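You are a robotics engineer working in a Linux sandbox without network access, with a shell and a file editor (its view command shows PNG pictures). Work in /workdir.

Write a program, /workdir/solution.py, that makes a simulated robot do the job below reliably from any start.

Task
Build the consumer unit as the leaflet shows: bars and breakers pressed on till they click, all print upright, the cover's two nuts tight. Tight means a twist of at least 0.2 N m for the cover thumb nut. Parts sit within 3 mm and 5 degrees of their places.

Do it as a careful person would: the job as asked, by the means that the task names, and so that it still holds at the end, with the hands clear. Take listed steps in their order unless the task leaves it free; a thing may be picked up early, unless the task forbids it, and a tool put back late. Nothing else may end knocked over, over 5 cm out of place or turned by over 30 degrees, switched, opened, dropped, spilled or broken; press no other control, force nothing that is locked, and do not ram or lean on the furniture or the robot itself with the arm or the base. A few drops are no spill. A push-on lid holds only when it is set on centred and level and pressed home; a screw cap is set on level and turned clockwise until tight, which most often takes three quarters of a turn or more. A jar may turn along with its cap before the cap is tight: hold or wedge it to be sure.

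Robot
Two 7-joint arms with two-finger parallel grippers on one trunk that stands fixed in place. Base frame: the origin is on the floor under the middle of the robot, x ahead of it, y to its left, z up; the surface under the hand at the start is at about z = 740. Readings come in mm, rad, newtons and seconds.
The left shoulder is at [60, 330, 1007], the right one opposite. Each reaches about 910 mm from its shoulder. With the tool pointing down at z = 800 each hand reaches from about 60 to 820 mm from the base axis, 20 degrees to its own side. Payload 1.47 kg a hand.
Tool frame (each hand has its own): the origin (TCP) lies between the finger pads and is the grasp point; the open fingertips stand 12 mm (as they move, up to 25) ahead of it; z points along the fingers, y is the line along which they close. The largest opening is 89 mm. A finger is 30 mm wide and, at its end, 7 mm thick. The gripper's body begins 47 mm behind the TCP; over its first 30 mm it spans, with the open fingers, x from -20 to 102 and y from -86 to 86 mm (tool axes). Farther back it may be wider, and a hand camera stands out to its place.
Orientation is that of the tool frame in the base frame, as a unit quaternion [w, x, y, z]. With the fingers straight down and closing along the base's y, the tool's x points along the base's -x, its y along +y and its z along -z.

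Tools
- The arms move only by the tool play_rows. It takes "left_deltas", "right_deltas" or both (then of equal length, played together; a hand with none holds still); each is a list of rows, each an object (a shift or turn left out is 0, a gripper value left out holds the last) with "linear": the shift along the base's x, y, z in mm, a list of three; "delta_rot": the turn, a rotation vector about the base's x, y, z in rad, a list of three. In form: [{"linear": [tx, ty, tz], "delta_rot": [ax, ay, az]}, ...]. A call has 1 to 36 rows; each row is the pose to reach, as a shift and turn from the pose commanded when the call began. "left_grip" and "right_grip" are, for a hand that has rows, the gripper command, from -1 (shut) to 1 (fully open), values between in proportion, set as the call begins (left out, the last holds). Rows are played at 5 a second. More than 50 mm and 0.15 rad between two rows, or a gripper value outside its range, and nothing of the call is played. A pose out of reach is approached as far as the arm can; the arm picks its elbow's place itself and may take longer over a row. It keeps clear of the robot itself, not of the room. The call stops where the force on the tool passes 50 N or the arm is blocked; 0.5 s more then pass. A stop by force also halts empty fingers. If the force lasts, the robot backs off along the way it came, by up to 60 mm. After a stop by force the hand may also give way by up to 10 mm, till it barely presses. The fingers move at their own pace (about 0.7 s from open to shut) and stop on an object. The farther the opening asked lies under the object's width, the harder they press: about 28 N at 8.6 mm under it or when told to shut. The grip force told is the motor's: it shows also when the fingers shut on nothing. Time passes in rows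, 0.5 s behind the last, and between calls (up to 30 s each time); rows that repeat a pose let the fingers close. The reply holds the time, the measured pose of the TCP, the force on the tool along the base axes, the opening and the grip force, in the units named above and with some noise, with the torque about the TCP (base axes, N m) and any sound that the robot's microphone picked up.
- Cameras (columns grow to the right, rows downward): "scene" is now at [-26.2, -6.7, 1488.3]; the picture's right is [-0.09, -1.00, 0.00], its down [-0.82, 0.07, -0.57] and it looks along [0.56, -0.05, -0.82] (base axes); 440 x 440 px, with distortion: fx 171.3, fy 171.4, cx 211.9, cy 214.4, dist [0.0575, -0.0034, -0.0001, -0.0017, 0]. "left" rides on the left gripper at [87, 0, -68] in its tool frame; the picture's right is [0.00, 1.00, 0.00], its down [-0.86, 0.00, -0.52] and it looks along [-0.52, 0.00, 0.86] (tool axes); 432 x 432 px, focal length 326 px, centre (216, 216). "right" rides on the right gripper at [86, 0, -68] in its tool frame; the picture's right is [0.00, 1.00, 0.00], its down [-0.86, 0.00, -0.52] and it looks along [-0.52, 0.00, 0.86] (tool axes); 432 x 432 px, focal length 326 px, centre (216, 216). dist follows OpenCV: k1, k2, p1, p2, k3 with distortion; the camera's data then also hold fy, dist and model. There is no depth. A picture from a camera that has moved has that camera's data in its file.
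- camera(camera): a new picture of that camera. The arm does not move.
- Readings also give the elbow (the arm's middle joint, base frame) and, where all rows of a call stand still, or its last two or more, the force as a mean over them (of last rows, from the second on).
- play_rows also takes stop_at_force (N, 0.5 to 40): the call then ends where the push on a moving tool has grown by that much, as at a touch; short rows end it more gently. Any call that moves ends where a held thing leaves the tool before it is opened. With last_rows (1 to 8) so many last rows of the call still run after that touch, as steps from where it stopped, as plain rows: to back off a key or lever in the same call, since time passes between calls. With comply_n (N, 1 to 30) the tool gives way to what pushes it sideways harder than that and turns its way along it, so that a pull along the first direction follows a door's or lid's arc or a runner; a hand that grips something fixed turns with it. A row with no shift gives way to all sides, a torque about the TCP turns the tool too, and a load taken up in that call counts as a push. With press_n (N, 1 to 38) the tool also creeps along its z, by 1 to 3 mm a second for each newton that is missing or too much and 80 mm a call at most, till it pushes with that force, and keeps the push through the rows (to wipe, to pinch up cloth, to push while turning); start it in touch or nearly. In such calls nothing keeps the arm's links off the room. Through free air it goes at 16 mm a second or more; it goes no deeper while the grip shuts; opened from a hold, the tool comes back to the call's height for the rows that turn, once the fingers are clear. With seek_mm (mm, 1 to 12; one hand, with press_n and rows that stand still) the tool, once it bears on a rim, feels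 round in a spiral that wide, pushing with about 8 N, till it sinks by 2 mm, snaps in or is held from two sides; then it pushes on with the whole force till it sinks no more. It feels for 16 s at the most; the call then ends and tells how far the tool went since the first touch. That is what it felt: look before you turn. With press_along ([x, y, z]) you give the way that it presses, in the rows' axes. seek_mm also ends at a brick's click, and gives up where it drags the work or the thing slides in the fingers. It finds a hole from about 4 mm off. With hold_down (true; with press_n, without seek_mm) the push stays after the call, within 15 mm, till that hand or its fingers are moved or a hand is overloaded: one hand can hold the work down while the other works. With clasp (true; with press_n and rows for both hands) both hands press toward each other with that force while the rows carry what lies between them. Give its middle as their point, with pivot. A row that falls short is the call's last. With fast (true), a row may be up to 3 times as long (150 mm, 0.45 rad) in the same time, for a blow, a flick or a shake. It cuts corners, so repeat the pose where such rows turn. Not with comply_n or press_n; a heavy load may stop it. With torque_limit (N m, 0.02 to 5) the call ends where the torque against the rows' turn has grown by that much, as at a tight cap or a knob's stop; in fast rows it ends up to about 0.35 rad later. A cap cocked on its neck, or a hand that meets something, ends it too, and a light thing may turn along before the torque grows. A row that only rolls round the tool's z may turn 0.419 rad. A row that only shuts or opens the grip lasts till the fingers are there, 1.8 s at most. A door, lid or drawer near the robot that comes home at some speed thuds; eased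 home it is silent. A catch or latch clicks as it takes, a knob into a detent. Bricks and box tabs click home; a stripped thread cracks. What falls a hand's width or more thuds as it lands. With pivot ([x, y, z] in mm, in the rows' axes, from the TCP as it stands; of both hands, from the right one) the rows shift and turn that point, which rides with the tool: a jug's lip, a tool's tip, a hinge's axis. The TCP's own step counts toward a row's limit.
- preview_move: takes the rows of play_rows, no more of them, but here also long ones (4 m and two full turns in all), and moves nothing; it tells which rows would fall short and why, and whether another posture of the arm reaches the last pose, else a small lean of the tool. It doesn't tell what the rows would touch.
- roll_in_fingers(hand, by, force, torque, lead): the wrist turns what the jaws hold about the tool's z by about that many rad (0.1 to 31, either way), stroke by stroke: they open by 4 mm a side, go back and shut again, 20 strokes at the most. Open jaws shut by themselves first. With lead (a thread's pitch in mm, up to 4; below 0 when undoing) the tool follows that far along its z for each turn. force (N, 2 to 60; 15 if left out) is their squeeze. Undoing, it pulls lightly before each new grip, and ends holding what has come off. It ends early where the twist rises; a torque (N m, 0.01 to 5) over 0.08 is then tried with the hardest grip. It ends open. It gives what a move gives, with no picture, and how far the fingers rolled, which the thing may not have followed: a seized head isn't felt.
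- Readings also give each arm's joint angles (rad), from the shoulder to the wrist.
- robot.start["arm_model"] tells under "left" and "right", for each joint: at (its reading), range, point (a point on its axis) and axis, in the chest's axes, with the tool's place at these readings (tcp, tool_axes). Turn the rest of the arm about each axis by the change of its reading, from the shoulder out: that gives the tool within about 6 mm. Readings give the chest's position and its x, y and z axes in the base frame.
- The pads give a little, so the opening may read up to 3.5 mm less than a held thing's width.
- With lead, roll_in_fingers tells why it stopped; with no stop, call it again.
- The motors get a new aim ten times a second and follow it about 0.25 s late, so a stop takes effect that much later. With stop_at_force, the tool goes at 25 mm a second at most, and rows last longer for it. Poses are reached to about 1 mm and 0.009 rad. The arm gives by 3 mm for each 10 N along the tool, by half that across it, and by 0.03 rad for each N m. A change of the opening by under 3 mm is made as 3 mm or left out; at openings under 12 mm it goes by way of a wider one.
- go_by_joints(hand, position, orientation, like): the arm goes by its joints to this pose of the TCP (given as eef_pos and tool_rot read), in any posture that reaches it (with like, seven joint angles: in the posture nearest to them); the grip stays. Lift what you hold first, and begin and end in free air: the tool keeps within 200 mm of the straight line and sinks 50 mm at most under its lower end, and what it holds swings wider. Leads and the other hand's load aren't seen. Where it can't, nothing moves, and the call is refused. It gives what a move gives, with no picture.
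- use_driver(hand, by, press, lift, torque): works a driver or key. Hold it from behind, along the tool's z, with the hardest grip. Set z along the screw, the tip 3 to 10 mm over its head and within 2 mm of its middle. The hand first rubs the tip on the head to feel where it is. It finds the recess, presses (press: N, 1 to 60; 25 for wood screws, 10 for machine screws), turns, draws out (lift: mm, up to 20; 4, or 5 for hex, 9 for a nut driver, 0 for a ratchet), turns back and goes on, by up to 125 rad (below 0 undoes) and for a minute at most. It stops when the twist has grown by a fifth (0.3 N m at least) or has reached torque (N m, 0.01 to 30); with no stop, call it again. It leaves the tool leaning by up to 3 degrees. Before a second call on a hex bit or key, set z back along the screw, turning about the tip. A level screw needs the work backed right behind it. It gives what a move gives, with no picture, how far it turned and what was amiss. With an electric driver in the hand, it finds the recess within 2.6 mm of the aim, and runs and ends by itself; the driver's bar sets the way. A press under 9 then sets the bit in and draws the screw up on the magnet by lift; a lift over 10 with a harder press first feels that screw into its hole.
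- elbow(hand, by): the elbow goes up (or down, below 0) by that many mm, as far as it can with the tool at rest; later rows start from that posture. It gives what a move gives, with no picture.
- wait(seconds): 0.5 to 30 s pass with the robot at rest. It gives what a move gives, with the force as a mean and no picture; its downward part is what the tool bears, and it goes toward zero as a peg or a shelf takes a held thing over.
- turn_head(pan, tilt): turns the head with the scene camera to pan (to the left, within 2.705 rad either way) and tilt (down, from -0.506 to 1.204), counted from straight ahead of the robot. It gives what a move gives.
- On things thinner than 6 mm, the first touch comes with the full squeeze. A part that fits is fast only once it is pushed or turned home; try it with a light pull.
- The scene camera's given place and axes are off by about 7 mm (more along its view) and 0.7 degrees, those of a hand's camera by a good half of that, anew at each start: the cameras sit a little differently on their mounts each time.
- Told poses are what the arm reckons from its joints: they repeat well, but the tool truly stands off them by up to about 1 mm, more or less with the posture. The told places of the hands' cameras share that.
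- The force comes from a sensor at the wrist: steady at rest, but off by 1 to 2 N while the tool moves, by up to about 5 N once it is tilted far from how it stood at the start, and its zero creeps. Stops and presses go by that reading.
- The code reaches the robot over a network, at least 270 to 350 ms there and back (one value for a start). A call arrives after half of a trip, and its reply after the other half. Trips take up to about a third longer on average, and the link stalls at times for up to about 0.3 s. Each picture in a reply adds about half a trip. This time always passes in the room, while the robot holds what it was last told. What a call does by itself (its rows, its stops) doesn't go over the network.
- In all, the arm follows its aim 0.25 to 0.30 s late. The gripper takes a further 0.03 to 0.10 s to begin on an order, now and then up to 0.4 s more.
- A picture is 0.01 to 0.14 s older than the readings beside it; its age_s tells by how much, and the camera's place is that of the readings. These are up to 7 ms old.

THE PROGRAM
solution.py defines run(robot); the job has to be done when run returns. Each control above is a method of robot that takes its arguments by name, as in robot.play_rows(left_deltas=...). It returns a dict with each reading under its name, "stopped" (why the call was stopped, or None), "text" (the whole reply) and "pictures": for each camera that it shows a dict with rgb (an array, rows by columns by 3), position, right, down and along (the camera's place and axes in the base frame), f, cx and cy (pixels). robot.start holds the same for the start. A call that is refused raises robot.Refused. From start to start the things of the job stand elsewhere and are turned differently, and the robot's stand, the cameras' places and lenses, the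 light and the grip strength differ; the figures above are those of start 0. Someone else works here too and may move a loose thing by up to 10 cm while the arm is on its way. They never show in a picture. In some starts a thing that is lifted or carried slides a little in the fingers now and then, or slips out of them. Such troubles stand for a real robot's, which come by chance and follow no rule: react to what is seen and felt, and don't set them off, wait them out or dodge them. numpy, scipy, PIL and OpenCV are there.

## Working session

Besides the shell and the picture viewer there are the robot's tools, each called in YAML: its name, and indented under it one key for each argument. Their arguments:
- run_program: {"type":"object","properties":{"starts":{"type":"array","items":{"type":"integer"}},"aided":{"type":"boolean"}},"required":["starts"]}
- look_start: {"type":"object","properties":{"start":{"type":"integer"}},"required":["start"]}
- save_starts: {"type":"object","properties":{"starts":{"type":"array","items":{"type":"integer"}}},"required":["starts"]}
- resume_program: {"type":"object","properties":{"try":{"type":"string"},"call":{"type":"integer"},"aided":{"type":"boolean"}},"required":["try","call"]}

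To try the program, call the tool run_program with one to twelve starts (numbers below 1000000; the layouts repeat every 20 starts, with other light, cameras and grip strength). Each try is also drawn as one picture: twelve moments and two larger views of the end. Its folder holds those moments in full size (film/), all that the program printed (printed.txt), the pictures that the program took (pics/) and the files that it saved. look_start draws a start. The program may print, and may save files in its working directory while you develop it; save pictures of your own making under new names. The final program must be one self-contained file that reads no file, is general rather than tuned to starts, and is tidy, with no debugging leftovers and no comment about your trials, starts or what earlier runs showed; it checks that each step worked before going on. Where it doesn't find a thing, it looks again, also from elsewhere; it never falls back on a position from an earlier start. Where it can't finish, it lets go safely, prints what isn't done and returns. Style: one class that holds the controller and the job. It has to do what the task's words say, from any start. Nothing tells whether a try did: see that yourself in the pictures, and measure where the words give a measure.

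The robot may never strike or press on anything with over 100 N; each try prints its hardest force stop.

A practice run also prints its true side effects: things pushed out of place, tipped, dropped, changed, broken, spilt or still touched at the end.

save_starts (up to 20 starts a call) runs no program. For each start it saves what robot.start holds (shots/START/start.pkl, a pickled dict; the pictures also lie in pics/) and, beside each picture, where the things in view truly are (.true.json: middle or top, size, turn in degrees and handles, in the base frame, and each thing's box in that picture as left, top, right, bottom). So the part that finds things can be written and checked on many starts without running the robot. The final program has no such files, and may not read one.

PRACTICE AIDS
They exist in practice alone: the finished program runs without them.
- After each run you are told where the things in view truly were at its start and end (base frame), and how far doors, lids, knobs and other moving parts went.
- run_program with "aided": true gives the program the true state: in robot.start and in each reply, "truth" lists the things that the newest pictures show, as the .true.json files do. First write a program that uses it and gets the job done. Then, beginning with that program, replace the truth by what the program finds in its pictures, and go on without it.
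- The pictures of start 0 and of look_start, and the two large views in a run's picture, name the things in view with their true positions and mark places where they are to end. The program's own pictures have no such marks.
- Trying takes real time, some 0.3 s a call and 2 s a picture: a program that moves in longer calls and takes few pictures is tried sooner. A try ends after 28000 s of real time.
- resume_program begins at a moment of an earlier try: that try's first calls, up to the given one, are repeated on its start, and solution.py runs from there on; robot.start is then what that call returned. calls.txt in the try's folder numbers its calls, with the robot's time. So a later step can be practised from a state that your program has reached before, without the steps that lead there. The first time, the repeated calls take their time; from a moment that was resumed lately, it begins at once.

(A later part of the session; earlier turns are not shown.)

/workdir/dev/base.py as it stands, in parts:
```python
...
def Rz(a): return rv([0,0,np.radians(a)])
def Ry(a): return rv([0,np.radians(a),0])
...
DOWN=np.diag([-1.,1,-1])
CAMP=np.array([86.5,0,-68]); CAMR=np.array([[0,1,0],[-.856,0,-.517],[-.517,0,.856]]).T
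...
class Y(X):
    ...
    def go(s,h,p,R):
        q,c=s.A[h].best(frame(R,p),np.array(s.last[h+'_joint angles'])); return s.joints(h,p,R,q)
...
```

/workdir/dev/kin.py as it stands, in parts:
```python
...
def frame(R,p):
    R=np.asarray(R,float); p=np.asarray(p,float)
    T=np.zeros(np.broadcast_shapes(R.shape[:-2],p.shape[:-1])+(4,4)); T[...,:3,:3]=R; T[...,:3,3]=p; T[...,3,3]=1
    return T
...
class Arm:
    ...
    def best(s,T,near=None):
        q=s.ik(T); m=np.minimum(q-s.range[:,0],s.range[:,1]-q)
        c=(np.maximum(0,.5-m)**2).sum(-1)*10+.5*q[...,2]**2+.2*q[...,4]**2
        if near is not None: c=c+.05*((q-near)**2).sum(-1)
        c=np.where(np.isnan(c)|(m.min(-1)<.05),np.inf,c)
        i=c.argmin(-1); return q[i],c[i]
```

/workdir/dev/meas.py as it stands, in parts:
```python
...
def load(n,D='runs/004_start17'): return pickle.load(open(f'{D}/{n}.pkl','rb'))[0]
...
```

View /workdir/v/scenes0.png

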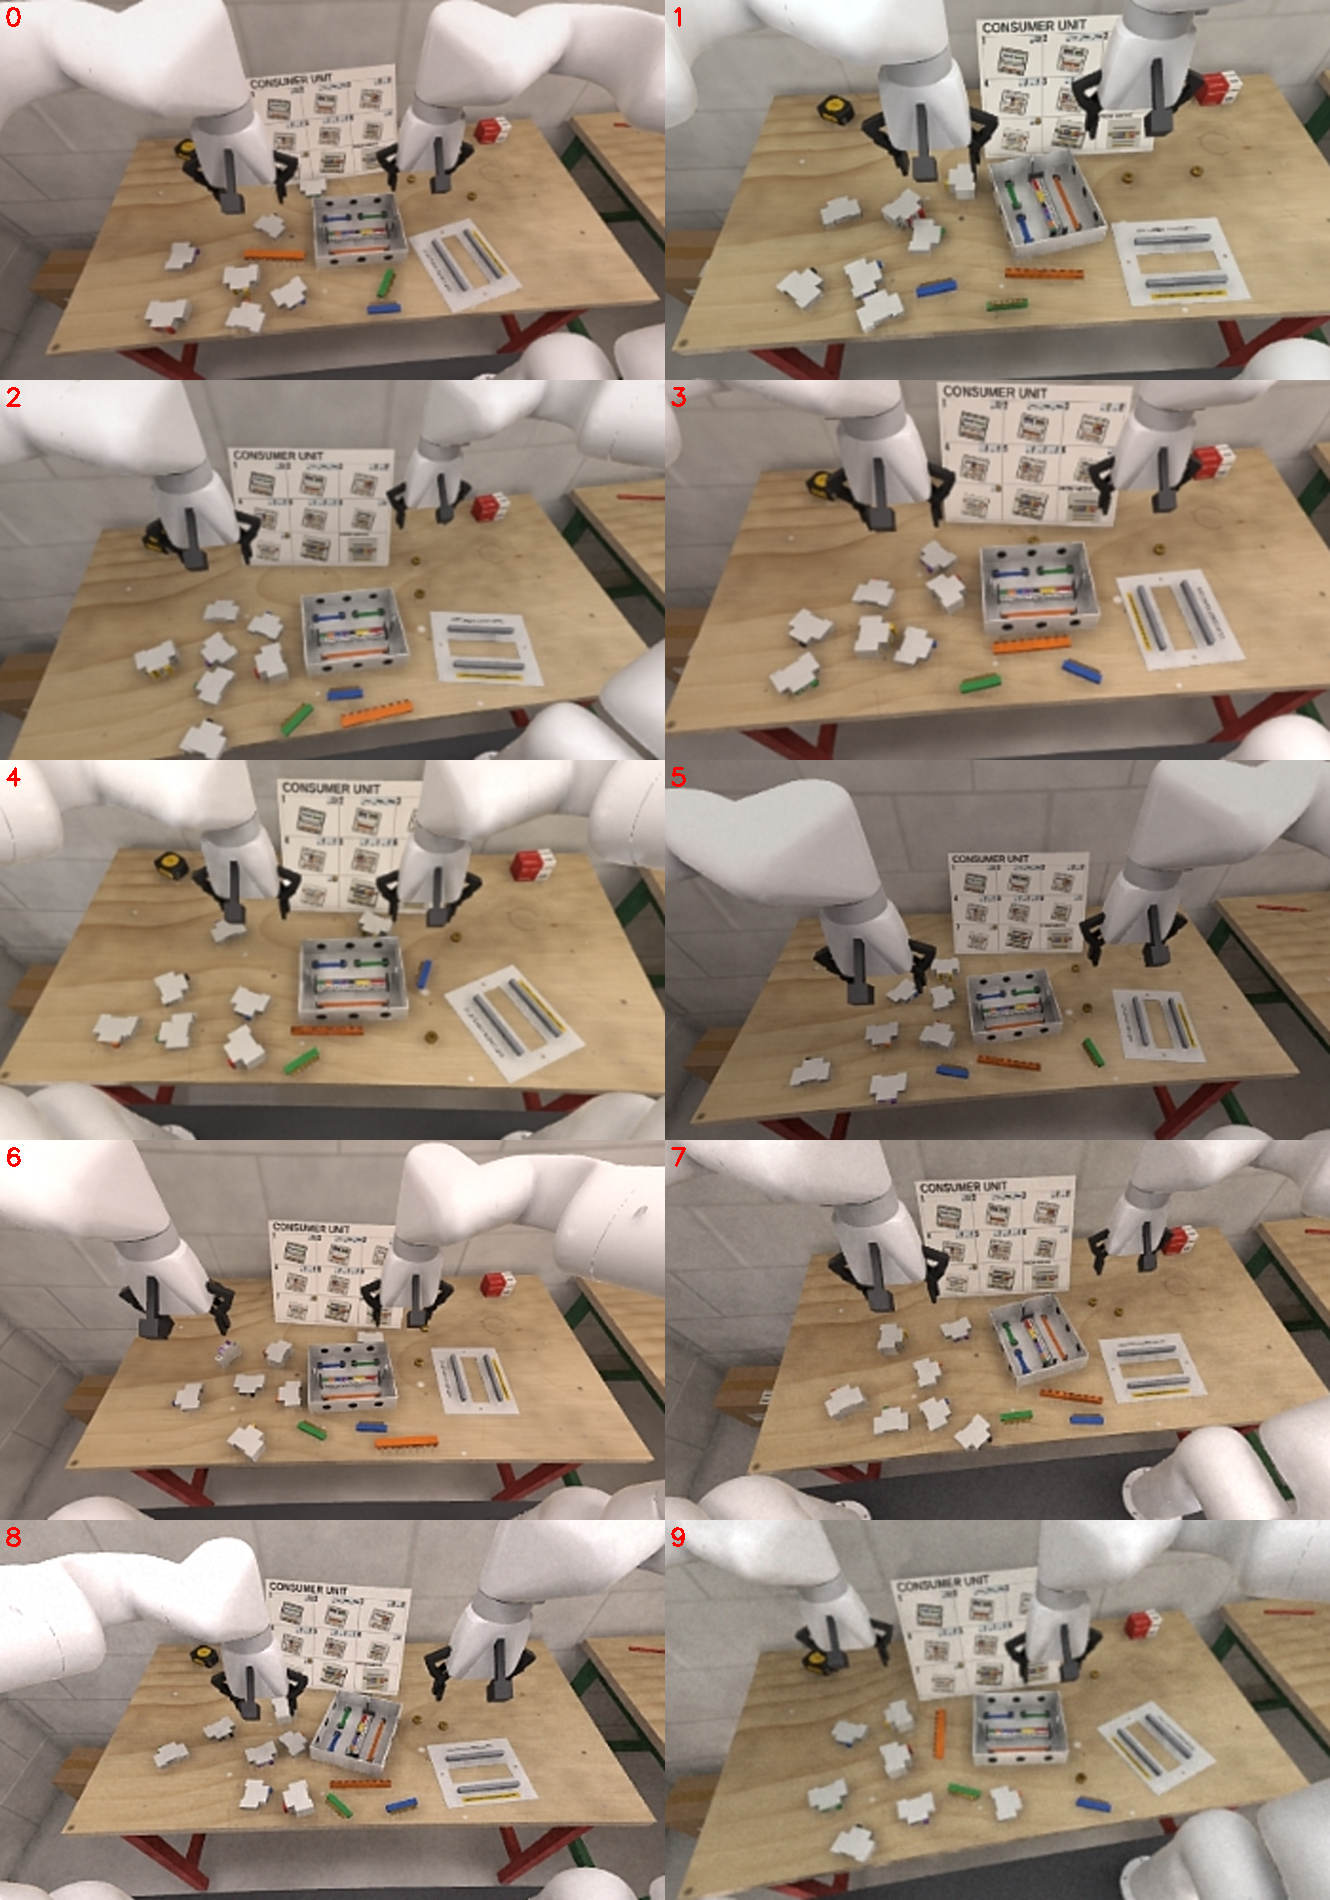

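```bash
cd /workdir; cat > dev/e7.py <<'E'
def viewpose(cam,lean,head=0):
    R=Rz(head)@Ry(31.1-lean)@DOWN
    return np.array(cam,float)-R@CAMP,R
VIEWS=[('left',(300,100,1150),3),('left',(520,100,1150),22),('left',(520,400,1150),22),('left',(300,400,1150),3),
       ('right',(300,-200,1150),3),('right',(520,-200,1150),22),('right',(520,-500,1150),22),('right',(300,-500,1150),3)]
def run(robot):
    x=Y(robot); D=[]
    for h,c,l in VIEWS:
        p,R=viewpose(c,l)
        try: x.go(h,p,R)
        except robot.Refused as e: print('refused',e); continue
        r=robot.camera(camera=h); D.append((h,r['pictures'][h],{k:v for k,v in x.last.items() if k not in('pictures','truth')},r['truth']))
    r=robot.camera(camera='scene'); D.append(('scene',r['pictures']['scene'],{k:v for k,v in x.last.items() if k not in('pictures','truth')},r['truth']))
    pickle.dump((robot.start,D),open('survey.pkl','wb'))
E
cat dev/base.py dev/kin.py dev/e7.py > solution.py; python3 - <<'E'
import sys; sys.path.insert(0,'/workdir')
from solution import *
st=pickle.load(open('/workdir/shots/0/start.pkl','rb'))
for h,c,l in VIEWS:
    p,R=viewpose(c,l); q,cost=Arm(st,h).best(frame(R,p)); print(h,np.round(p),np.round(R@CAMR[:,2],2),np.round(q,2),cost)
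E
```

```text
left [ 344.  100. 1049.] [ 0.05  0.   -1.  ] [ 0.17 -0.04  0.34  1.84  0.25  1.77 -2.64] 0.14741570473722523
left [ 595.  100. 1069.] [ 0.38  0.   -0.93] [ 0.16  0.62  0.43  0.9  -0.17  1.8  -2.64] 0.17459762713792473
left [ 595.  400. 1069.] [ 0.38  0.   -0.93] [ 0.58  0.61 -1.13  1.2   0.48  1.78  2.71] 0.9275978938436251
left [ 344.  400. 1049.] [ 0.05  0.   -1.  ] [ 1.92 -1.53 -0.86  1.86 -0.7   2.53 -1.96] 0.465744945804507
right [ 344. -200. 1049.] [ 0.05  0.   -1.  ] [ 1.3  -0.29 -0.87  1.98  0.01  1.79 -2.64] 0.45583461014059035
right [ 595. -200. 1069.] [ 0.38  0.   -0.93] [-0.29  0.53  0.8   1.15 -0.31  1.75 -2.71] 0.5870495953832694
right [ 595. -500. 1069.] [ 0.38  0.   -0.93] [ 0.05  0.53 -0.55  1.08  0.2   1.75  2.71] 0.4047671644381002
right [ 344. -500. 1049.] [ 0.05  0.   -1.  ] [-0.75 -0.13  0.33  1.93 -0.16  1.78  2.71] 0.30678497063307336
```

```bash
cd /workdir; python3 - <<'E'
import re
s=open('dev/e7.py').read()
s=s.replace("def viewpose(cam,lean,head=0)","def viewpose(cam,lean,head=180)")
s=re.sub(r"VIEWS=\[.*?\]\ndef","""VIEWS=[('left',(400,100,1160),10),('left',(700,100,1160),0),('left',(700,400,1160),0),('left',(400,400,1160),10),
       ('right',(400,-200,1160),10),('right',(700,-200,1160),0),('right',(700,-500,1160),0),('right',(400,-500,1160),10)]
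def""",s,flags=re.S)
open('dev/e7.py','w').write(s)
E
cat dev/base.py dev/kin.py dev/e7.py > solution.py; python3 - <<'E'
import sys; sys.path.insert(0,'/workdir')
from solution import *
st=pickle.load(open('/workdir/shots/0/start.pkl','rb'))
for h,c,l in VIEWS:
    p,R=viewpose(c,l); q,cost=Arm(st,h).best(frame(R,p)); print(h,np.round(p),np.round(R@CAMR[:,2],2),np.round(q,2),cost)
E
```

```text
left [ 344.  100. 1065.] [-0.17  0.   -0.98] [ 0.68 -0.61  0.12  2.4  -0.21  1.1   0.86] 0.01637928652848402
left [ 661.  100. 1057.] [-0.  0. -1.] [ 0.51  0.21 -0.1   1.72 -0.29  0.73  0.58] 0.021600967871558747
left [ 661.  400. 1057.] [-0.  0. -1.] [ 0.31  0.06 -0.45  1.93  0.16  0.63 -0.24] 0.10889229447985488
left [ 344.  400. 1065.] [-0.17  0.   -0.98] [-0.26 -0.97 -0.04  2.61  0.07  1.15 -0.31] 0.0020361676103535942
right [ 344. -200. 1065.] [-0.17  0.   -0.98] [ 0.51 -0.86  0.04  2.55 -0.17  1.13  0.58] 0.006657803139230099
right [ 661. -200. 1057.] [-0.  0. -1.] [ 0.21  0.09  0.03  1.88 -0.21  0.65  0.38] 0.009536062355049425
right [ 661. -500. 1057.] [-0.  0. -1.] [-0.5   0.13  0.2   1.83  0.21  0.68 -0.45] 0.02886260116849735
right [ 344. -500. 1065.] [-0.17  0.   -0.98] [-0.62 -0.77 -0.05  2.5   0.21  1.12 -0.72] 0.009893517227250008
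```

run_program:
  starts: [20,21,22,23]
  aided: true

```text
start 20: the program ran to its end; ended at 28 s after 17 calls; force stops 0; side effects: none; picture: runs/009_start20/film.png
truly, at the start (base frame, mm): consumer unit base middle [515.0, -100.0, 776.0], turned -90.0 degrees; consumer unit cover middle [402.0, -367.0, 750.0], turned 16.0 degrees; neutral terminal bar middle [290.0, -139.0, 747.0], turned 89.0 degrees; earth terminal bar middle [351.0, -159.0, 747.0], turned -29.0 degrees; insulated busbar middle [459.0, 127.0, 746.0], turned -97.0 degrees; main switch module middle [308.0, 359.0, 758.0], turned 178.0 degrees; earth leakage module middle [385.0, 202.0, 758.0], turned -179.0 degrees; hob breaker module middle [563.0, 136.0, 749.0], turned -36.0 degrees; oven breaker module middle [478.0, 360.0, 749.0], turned -93.0 degrees; socket breaker module middle [338.0, 81.0, 749.0], turned -148.0 degrees; fridge breaker module middle [299.0, 181.0, 749.0], turned -18.0 degrees; light breaker module middle [689.0, 16.0, 749.0], turned 88.0 degrees; cover thumb nut middle [709.0, -295.0, 748.0], turned -144.0 degrees; cover thumb nut middle [620.0, -461.0, 748.0], turned -85.0 degrees; leaflet middle [834.0, -42.0, 873.0], turned -84.0 degrees
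truly, at the end (base frame, mm): consumer unit base middle [515.0, -100.0, 776.0], turned -90.0 degrees; consumer unit cover middle [402.0, -367.0, 750.0], turned 16.0 degrees; neutral terminal bar middle [290.0, -139.0, 747.0], turned 89.0 degrees; earth terminal bar middle [351.0, -159.0, 747.0], turned -29.0 degrees; insulated busbar middle [459.0, 127.0, 746.0], turned -97.0 degrees; main switch module middle [308.0, 359.0, 758.0], turned 178.0 degrees; earth leakage module middle [385.0, 202.0, 758.0], turned -179.0 degrees; hob breaker module middle [563.0, 136.0, 749.0], turned -36.0 degrees; oven breaker module middle [478.0, 360.0, 749.0], turned -93.0 degrees; socket breaker module middle [338.0, 81.0, 749.0], turned -148.0 degrees; fridge breaker module middle [299.0, 181.0, 749.0], turned -18.0 degrees; light breaker module middle [689.0, 16.0, 749.0], turned 88.0 degrees; cover thumb nut middle [709.0, -295.0, 748.0], turned -144.0 degrees; cover thumb nut middle [620.0, -461.0, 748.0], turned -85.0 degrees
joints left [ 343.8  100.  1065.4] [343.7, 100.1, 1065.6] [0.407, -0.648, 0.326, 2.402, -0.042, 1.079, 0.712] None
joints left [ 661.1  100.  1057.1] [661.3, 100.4, 1057.1] [0.483, 0.208, -0.073, 1.721, -0.29, 0.733, 0.581] None
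joints left [ 661.1  400.  1057.1] [661.6, 399.1, 1057.1] [0.279, 0.063, -0.417, 1.923, 0.157, 0.627, -0.234] None
joints left [ 343.8  400.  1065.4] [343.7, 399.0, 1064.8] [-0.161, -0.979, -0.106, 2.615, -0.002, 1.141, -0.236] None
joints right [ 343.8 -200.  1065.4] [343.9, -199.9, 1065.9] [0.379, -0.866, 0.124, 2.553, -0.08, 1.124, 0.503] None
joints right [ 661.1 -200.  1057.1] [661.5, -199.9, 1057.0] [0.215, 0.098, 0.028, 1.869, -0.201, 0.66, 0.367] None
joints right [ 661.1 -500.  1057.1] [661.2, -500.3, 1057.4] [-0.447, 0.133, 0.14, 1.827, 0.234, 0.675, -0.457] None
joints right [ 343.8 -500.  1065.4] [343.3, -499.8, 1065.2] [-0.62, -0.773, -0.047, 2.506, 0.213, 1.115, -0.723] None

start 21: the program ran to its end; ended at 29 s after 17 calls; force stops 0; side effects: none; picture: runs/009_start21/film.png
truly, at the start (base frame, mm): consumer unit base middle [541.0, -105.0, 776.0], turned 12.0 degrees; consumer unit cover middle [388.0, -369.0, 750.0], turned -90.0 degrees; neutral terminal bar middle [352.0, 131.0, 747.0], turned 100.0 degrees; earth terminal bar middle [302.0, -9.0, 753.0], turned -87.0 degrees; insulated busbar middle [365.0, -88.0, 753.0], turned -95.0 degrees; main switch module middle [539.0, 202.0, 758.0], turned -134.0 degrees; earth leakage module middle [620.0, 82.0, 758.0], turned 86.0 degrees; hob breaker module middle [371.0, 389.0, 749.0], turned -39.0 degrees; oven breaker module middle [315.0, 239.0, 749.0], turned 25.0 degrees; socket breaker module middle [384.0, 271.0, 749.0], turned -65.0 degrees; fridge breaker module middle [561.0, 353.0, 749.0], turned 22.0 degrees; light breaker module middle [475.0, 154.0, 749.0], turned -88.0 degrees; cover thumb nut middle [621.0, -482.0, 748.0], turned -55.0 degrees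; cover thumb nut middle [613.0, -315.0, 748.0], turned 42.0 degrees; leaflet middle [799.0, -187.0, 873.0], turned -90.0 degrees
truly, at the end (base frame, mm): consumer unit base middle [541.0, -105.0, 776.0], turned 12.0 degrees; consumer unit cover middle [388.0, -369.0, 750.0], turned -90.0 degrees; neutral terminal bar middle [352.0, 131.0, 747.0], turned 100.0 degrees; earth terminal bar middle [302.0, -9.0, 753.0], turned -87.0 degrees; insulated busbar middle [365.0, -88.0, 753.0], turned -95.0 degrees; main switch module middle [539.0, 202.0, 758.0], turned -134.0 degrees; earth leakage module middle [620.0, 82.0, 758.0], turned 86.0 degrees; hob breaker module middle [371.0, 389.0, 749.0], turned -39.0 degrees; oven breaker module middle [315.0, 239.0, 749.0], turned 25.0 degrees; socket breaker module middle [384.0, 271.0, 749.0], turned -65.0 degrees; fridge breaker module middle [561.0, 353.0, 749.0], turned 22.0 degrees; light breaker module middle [475.0, 154.0, 749.0], turned -88.0 degrees; cover thumb nut middle [621.0, -482.0, 748.0], turned -55.0 degrees; cover thumb nut middle [613.0, -315.0, 748.0], turned 42.0 degrees
joints left [ 343.8  100.  1065.4] [344.0, 99.9, 1065.4] [0.532, -0.628, 0.232, 2.403, -0.124, 1.079, 0.782] None
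joints left [ 661.1  100.  1057.1] [661.1, 99.7, 1056.9] [0.463, 0.208, -0.047, 1.721, -0.307, 0.733, 0.599] None
joints left [ 661.1  400.  1057.1] [660.7, 399.2, 1056.8] [0.279, 0.059, -0.417, 1.929, 0.155, 0.625, -0.234] None
joints left [ 343.8  400.  1065.4] [343.6, 400.3, 1065.1] [-0.164, -0.979, -0.105, 2.615, -0.005, 1.141, -0.236] None
joints right [ 343.8 -200.  1065.4] [343.5, -200.3, 1065.1] [0.375, -0.871, 0.129, 2.559, -0.079, 1.122, 0.499] None
joints right [ 661.1 -200.  1057.1] [661.6, -200.2, 1056.6] [0.211, 0.098, 0.033, 1.871, -0.215, 0.66, 0.379] None
joints right [ 661.1 -500.  1057.1] [661.0, -500.4, 1057.4] [-0.476, 0.136, 0.171, 1.82, 0.216, 0.684, -0.447] None
joints right [ 343.8 -500.  1065.4] [343.2, -499.8, 1065.6] [-0.623, -0.771, -0.045, 2.505, 0.215, 1.117, -0.724] None

start 22: the program ran to its end; ended at 28 s after 17 calls; force stops 0; side effects: none; picture: runs/009_start22/film.png
truly, at the start (base frame, mm): consumer unit base middle [441.0, -100.0, 776.0], turned -91.0 degrees; consumer unit cover middle [364.0, -413.0, 750.0], turned -101.0 degrees; neutral terminal bar middle [288.0, -61.0, 747.0], turned 87.0 degrees; earth terminal bar middle [247.0, 51.0, 747.0], turned 129.0 degrees; insulated busbar middle [233.0, -123.0, 746.0], turned 95.0 degrees; main switch module middle [378.0, 103.0, 758.0], turned 102.0 degrees; earth leakage module middle [421.0, 350.0, 758.0], turned -159.0 degrees; hob breaker module middle [233.0, 230.0, 749.0], turned -135.0 degrees; oven breaker module middle [434.0, 228.0, 749.0], turned 128.0 degrees; socket breaker module middle [496.0, 106.0, 749.0], turned -29.0 degrees; fridge breaker module middle [560.0, 220.0, 749.0], turned -10.0 degrees; light breaker module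 middle [350.0, 231.0, 749.0], turned 63.0 degrees; cover thumb nut middle [541.0, -303.0, 748.0], turned 125.0 degrees; cover thumb nut middle [665.0, -326.0, 748.0], turned 133.0 degrees; leaflet middle [787.0, -47.0, 873.0], turned -98.0 degrees
truly, at the end (base frame, mm): consumer unit base middle [441.0, -100.0, 776.0], turned -91.0 degrees; consumer unit cover middle [364.0, -413.0, 750.0], turned -101.0 degrees; neutral terminal bar middle [288.0, -61.0, 747.0], turned 87.0 degrees; earth terminal bar middle [247.0, 51.0, 747.0], turned 129.0 degrees; insulated busbar middle [233.0, -123.0, 746.0], turned 95.0 degrees; main switch module middle [378.0, 103.0, 758.0], turned 102.0 degrees; earth leakage module middle [421.0, 350.0, 758.0], turned -159.0 degrees; hob breaker module middle [233.0, 230.0, 749.0], turned -135.0 degrees; oven breaker module middle [434.0, 228.0, 749.0], turned 128.0 degrees; socket breaker module middle [496.0, 106.0, 749.0], turned -29.0 degrees; fridge breaker module middle [560.0, 220.0, 749.0], turned -10.0 degrees; light breaker module middle [350.0, 231.0, 749.0], turned 63.0 degrees; cover thumb nut middle [541.0, -303.0, 748.0], turned 125.0 degrees; cover thumb nut middle [665.0, -326.0, 748.0], turned 133.0 degrees
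joints left [ 343.8  100.  1065.4] [343.8, 99.9, 1065.7] [0.648, -0.613, 0.145, 2.398, -0.194, 1.094, 0.843] None
joints left [ 661.1  100.  1057.1] [661.2, 100.1, 1056.5] [0.445, 0.209, -0.03, 1.717, -0.305, 0.738, 0.593] None
joints left [ 661.1  400.  1057.1] [661.1, 400.6, 1057.4] [0.253, 0.061, -0.394, 1.925, 0.157, 0.627, -0.239] None
joints left [ 343.8  400.  1065.4] [343.5, 400.2, 1064.9] [-0.164, -0.976, -0.108, 2.611, -0.002, 1.145, -0.236] None
joints right [ 343.8 -200.  1065.4] [343.3, -200.6, 1065.4] [0.119, -0.915, 0.3, 2.557, 0.124, 1.127, 0.316] None
joints right [ 661.1 -200.  1057.1] [661.1, -199.8, 1057.0] [0.155, 0.096, 0.091, 1.873, -0.216, 0.658, 0.379] None
joints right [ 661.1 -500.  1057.1] [660.9, -499.2, 1057.2] [-0.463, 0.133, 0.159, 1.827, 0.218, 0.675, -0.447] None
joints right [ 343.8 -500.  1065.4] [344.0, -499.7, 1065.4] [-0.623, -0.766, -0.042, 2.499, 0.209, 1.122, -0.719] None

start 23: the program ran to its end; ended at 29 s after 17 calls; force stops 0; side effects: none; picture: runs/009_start23/film.png
truly, at the start (base frame, mm): consumer unit base middle [515.0, -100.0, 776.0], turned -90.0 degrees; consumer unit cover middle [432.0, -394.0, 750.0], turned -177.0 degrees; neutral terminal bar middle [317.0, -172.0, 747.0], turned 60.0 degrees; earth terminal bar middle [306.0, 31.0, 747.0], turned 100.0 degrees; insulated busbar middle [383.0, -77.0, 746.0], turned 92.0 degrees; main switch module middle [521.0, 89.0, 758.0], turned -55.0 degrees; earth leakage module middle [418.0, 236.0, 758.0], turned -91.0 degrees; hob breaker module middle [449.0, 381.0, 749.0], turned 149.0 degrees; oven breaker module middle [627.0, 126.0, 749.0], turned 135.0 degrees; socket breaker module middle [391.0, 155.0, 749.0], turned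 -106.0 degrees; fridge breaker module middle [539.0, 252.0, 749.0], turned -15.0 degrees; light breaker module middle [343.0, 376.0, 749.0], turned -141.0 degrees; cover thumb nut middle [616.0, -406.0, 748.0], turned -32.0 degrees; cover thumb nut middle [666.0, -112.0, 748.0], turned 50.0 degrees; leaflet middle [823.0, -117.0, 873.0], turned -97.0 degrees
truly, at the end (base frame, mm): consumer unit base middle [515.0, -100.0, 776.0], turned -90.0 degrees; consumer unit cover middle [432.0, -394.0, 750.0], turned -177.0 degrees; neutral terminal bar middle [317.0, -172.0, 747.0], turned 60.0 degrees; earth terminal bar middle [306.0, 31.0, 747.0], turned 100.0 degrees; insulated busbar middle [383.0, -77.0, 746.0], turned 92.0 degrees; main switch module middle [521.0, 89.0, 758.0], turned -55.0 degrees; earth leakage module middle [418.0, 236.0, 758.0], turned -91.0 degrees; hob breaker module middle [449.0, 381.0, 749.0], turned 149.0 degrees; oven breaker module middle [627.0, 126.0, 749.0], turned 135.0 degrees; socket breaker module middle [391.0, 155.0, 749.0], turned -106.0 degrees; fridge breaker module middle [539.0, 252.0, 749.0], turned -15.0 degrees; light breaker module middle [343.0, 376.0, 749.0], turned -141.0 degrees; cover thumb nut middle [616.0, -406.0, 748.0], turned -32.0 degrees; cover thumb nut middle [666.0, -112.0, 748.0], turned 50.0 degrees
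joints left [ 343.8  100.  1065.4] [343.7, 100.2, 1065.6] [0.525, -0.632, 0.237, 2.407, -0.119, 1.077, 0.778] None
joints left [ 661.1  100.  1057.1] [661.0, 99.9, 1056.9] [0.426, 0.211, -0.007, 1.712, -0.312, 0.745, 0.602] None
joints left [ 661.1  400.  1057.1] [661.8, 399.2, 1056.8] [0.319, 0.063, -0.457, 1.927, 0.162, 0.623, -0.236] None
joints left [ 343.8  400.  1065.4] [344.1, 399.4, 1065.9] [-0.161, -0.977, -0.106, 2.609, -0.003, 1.143, -0.234] None
joints right [ 343.8 -200.  1065.4] [343.7, -200.5, 1065.7] [0.396, -0.867, 0.112, 2.557, -0.094, 1.124, 0.508] None
joints right [ 661.1 -200.  1057.1] [661.4, -200.2, 1057.2] [0.236, 0.094, 0.007, 1.876, -0.206, 0.649, 0.374] None
joints right [ 661.1 -500.  1057.1] [660.8, -500.2, 1057.4] [-0.428, 0.133, 0.119, 1.824, 0.237, 0.681, -0.463] None
joints right [ 343.8 -500.  1065.4] [343.8, -500.2, 1065.4] [-0.621, -0.766, -0.045, 2.499, 0.209, 1.121, -0.721] None
```

```bash
cd /workdir; ls runs; ls -la --time-style=full-iso runs/*_start2[0-3]/{solution.py,survey.pkl}; cat runs/*_start20/calls.txt
```

```text
002_start1
003_start3
004_start17
005_start0
006_start17
007_start17
008_start17
009_start20
009_start21
009_start22
009_start23
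-rw-r--r-- 1 agent agent    7176 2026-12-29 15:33:16.895663576 +0000 runs/009_start20/solution.py
-rw-r--r-- 1 agent agent 6804598 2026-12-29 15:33:38.406012642 +0000 runs/009_start20/survey.pkl
-rw-r--r-- 1 agent agent    7176 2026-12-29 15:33:16.711804707 +0000 runs/009_start21/solution.py
-rw-r--r-- 1 agent agent 6805114 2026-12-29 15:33:37.934012624 +0000 runs/009_start21/survey.pkl
-rw-r--r-- 1 agent agent    7176 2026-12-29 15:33:17.970626872 +0000 runs/009_start22/solution.py
-rw-r--r-- 1 agent agent 6804979 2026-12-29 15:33:40.026012701 +0000 runs/009_start22/survey.pkl
-rw-r--r-- 1 agent agent    7176 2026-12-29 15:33:17.912844115 +0000 runs/009_start23/solution.py
-rw-r--r-- 1 agent agent 6804947 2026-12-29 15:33:39.306012674 +0000 runs/009_start23/survey.pkl
1 4.6 s go_by_joints
2 5.0 s camera
3 7.4 s go_by_joints
4 7.7 s camera
5 10.7 s go_by_joints
6 11.1 s camera
7 13.5 s go_by_joints
8 13.9 s camera
9 18.4 s go_by_joints
10 18.8 s camera
11 21.1 s go_by_joints
12 21.4 s camera
13 23.7 s go_by_joints
14 24.1 s camera
15 26.4 s go_by_joints
16 26.8 s camera
17 27.3 s camera
```

```bash
cd /workdir; (cat dev/base.py dev/kin.py dev/e7.py; echo "print=lambda *a,**k:None") > solution.py
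```

```text
(no output)
```

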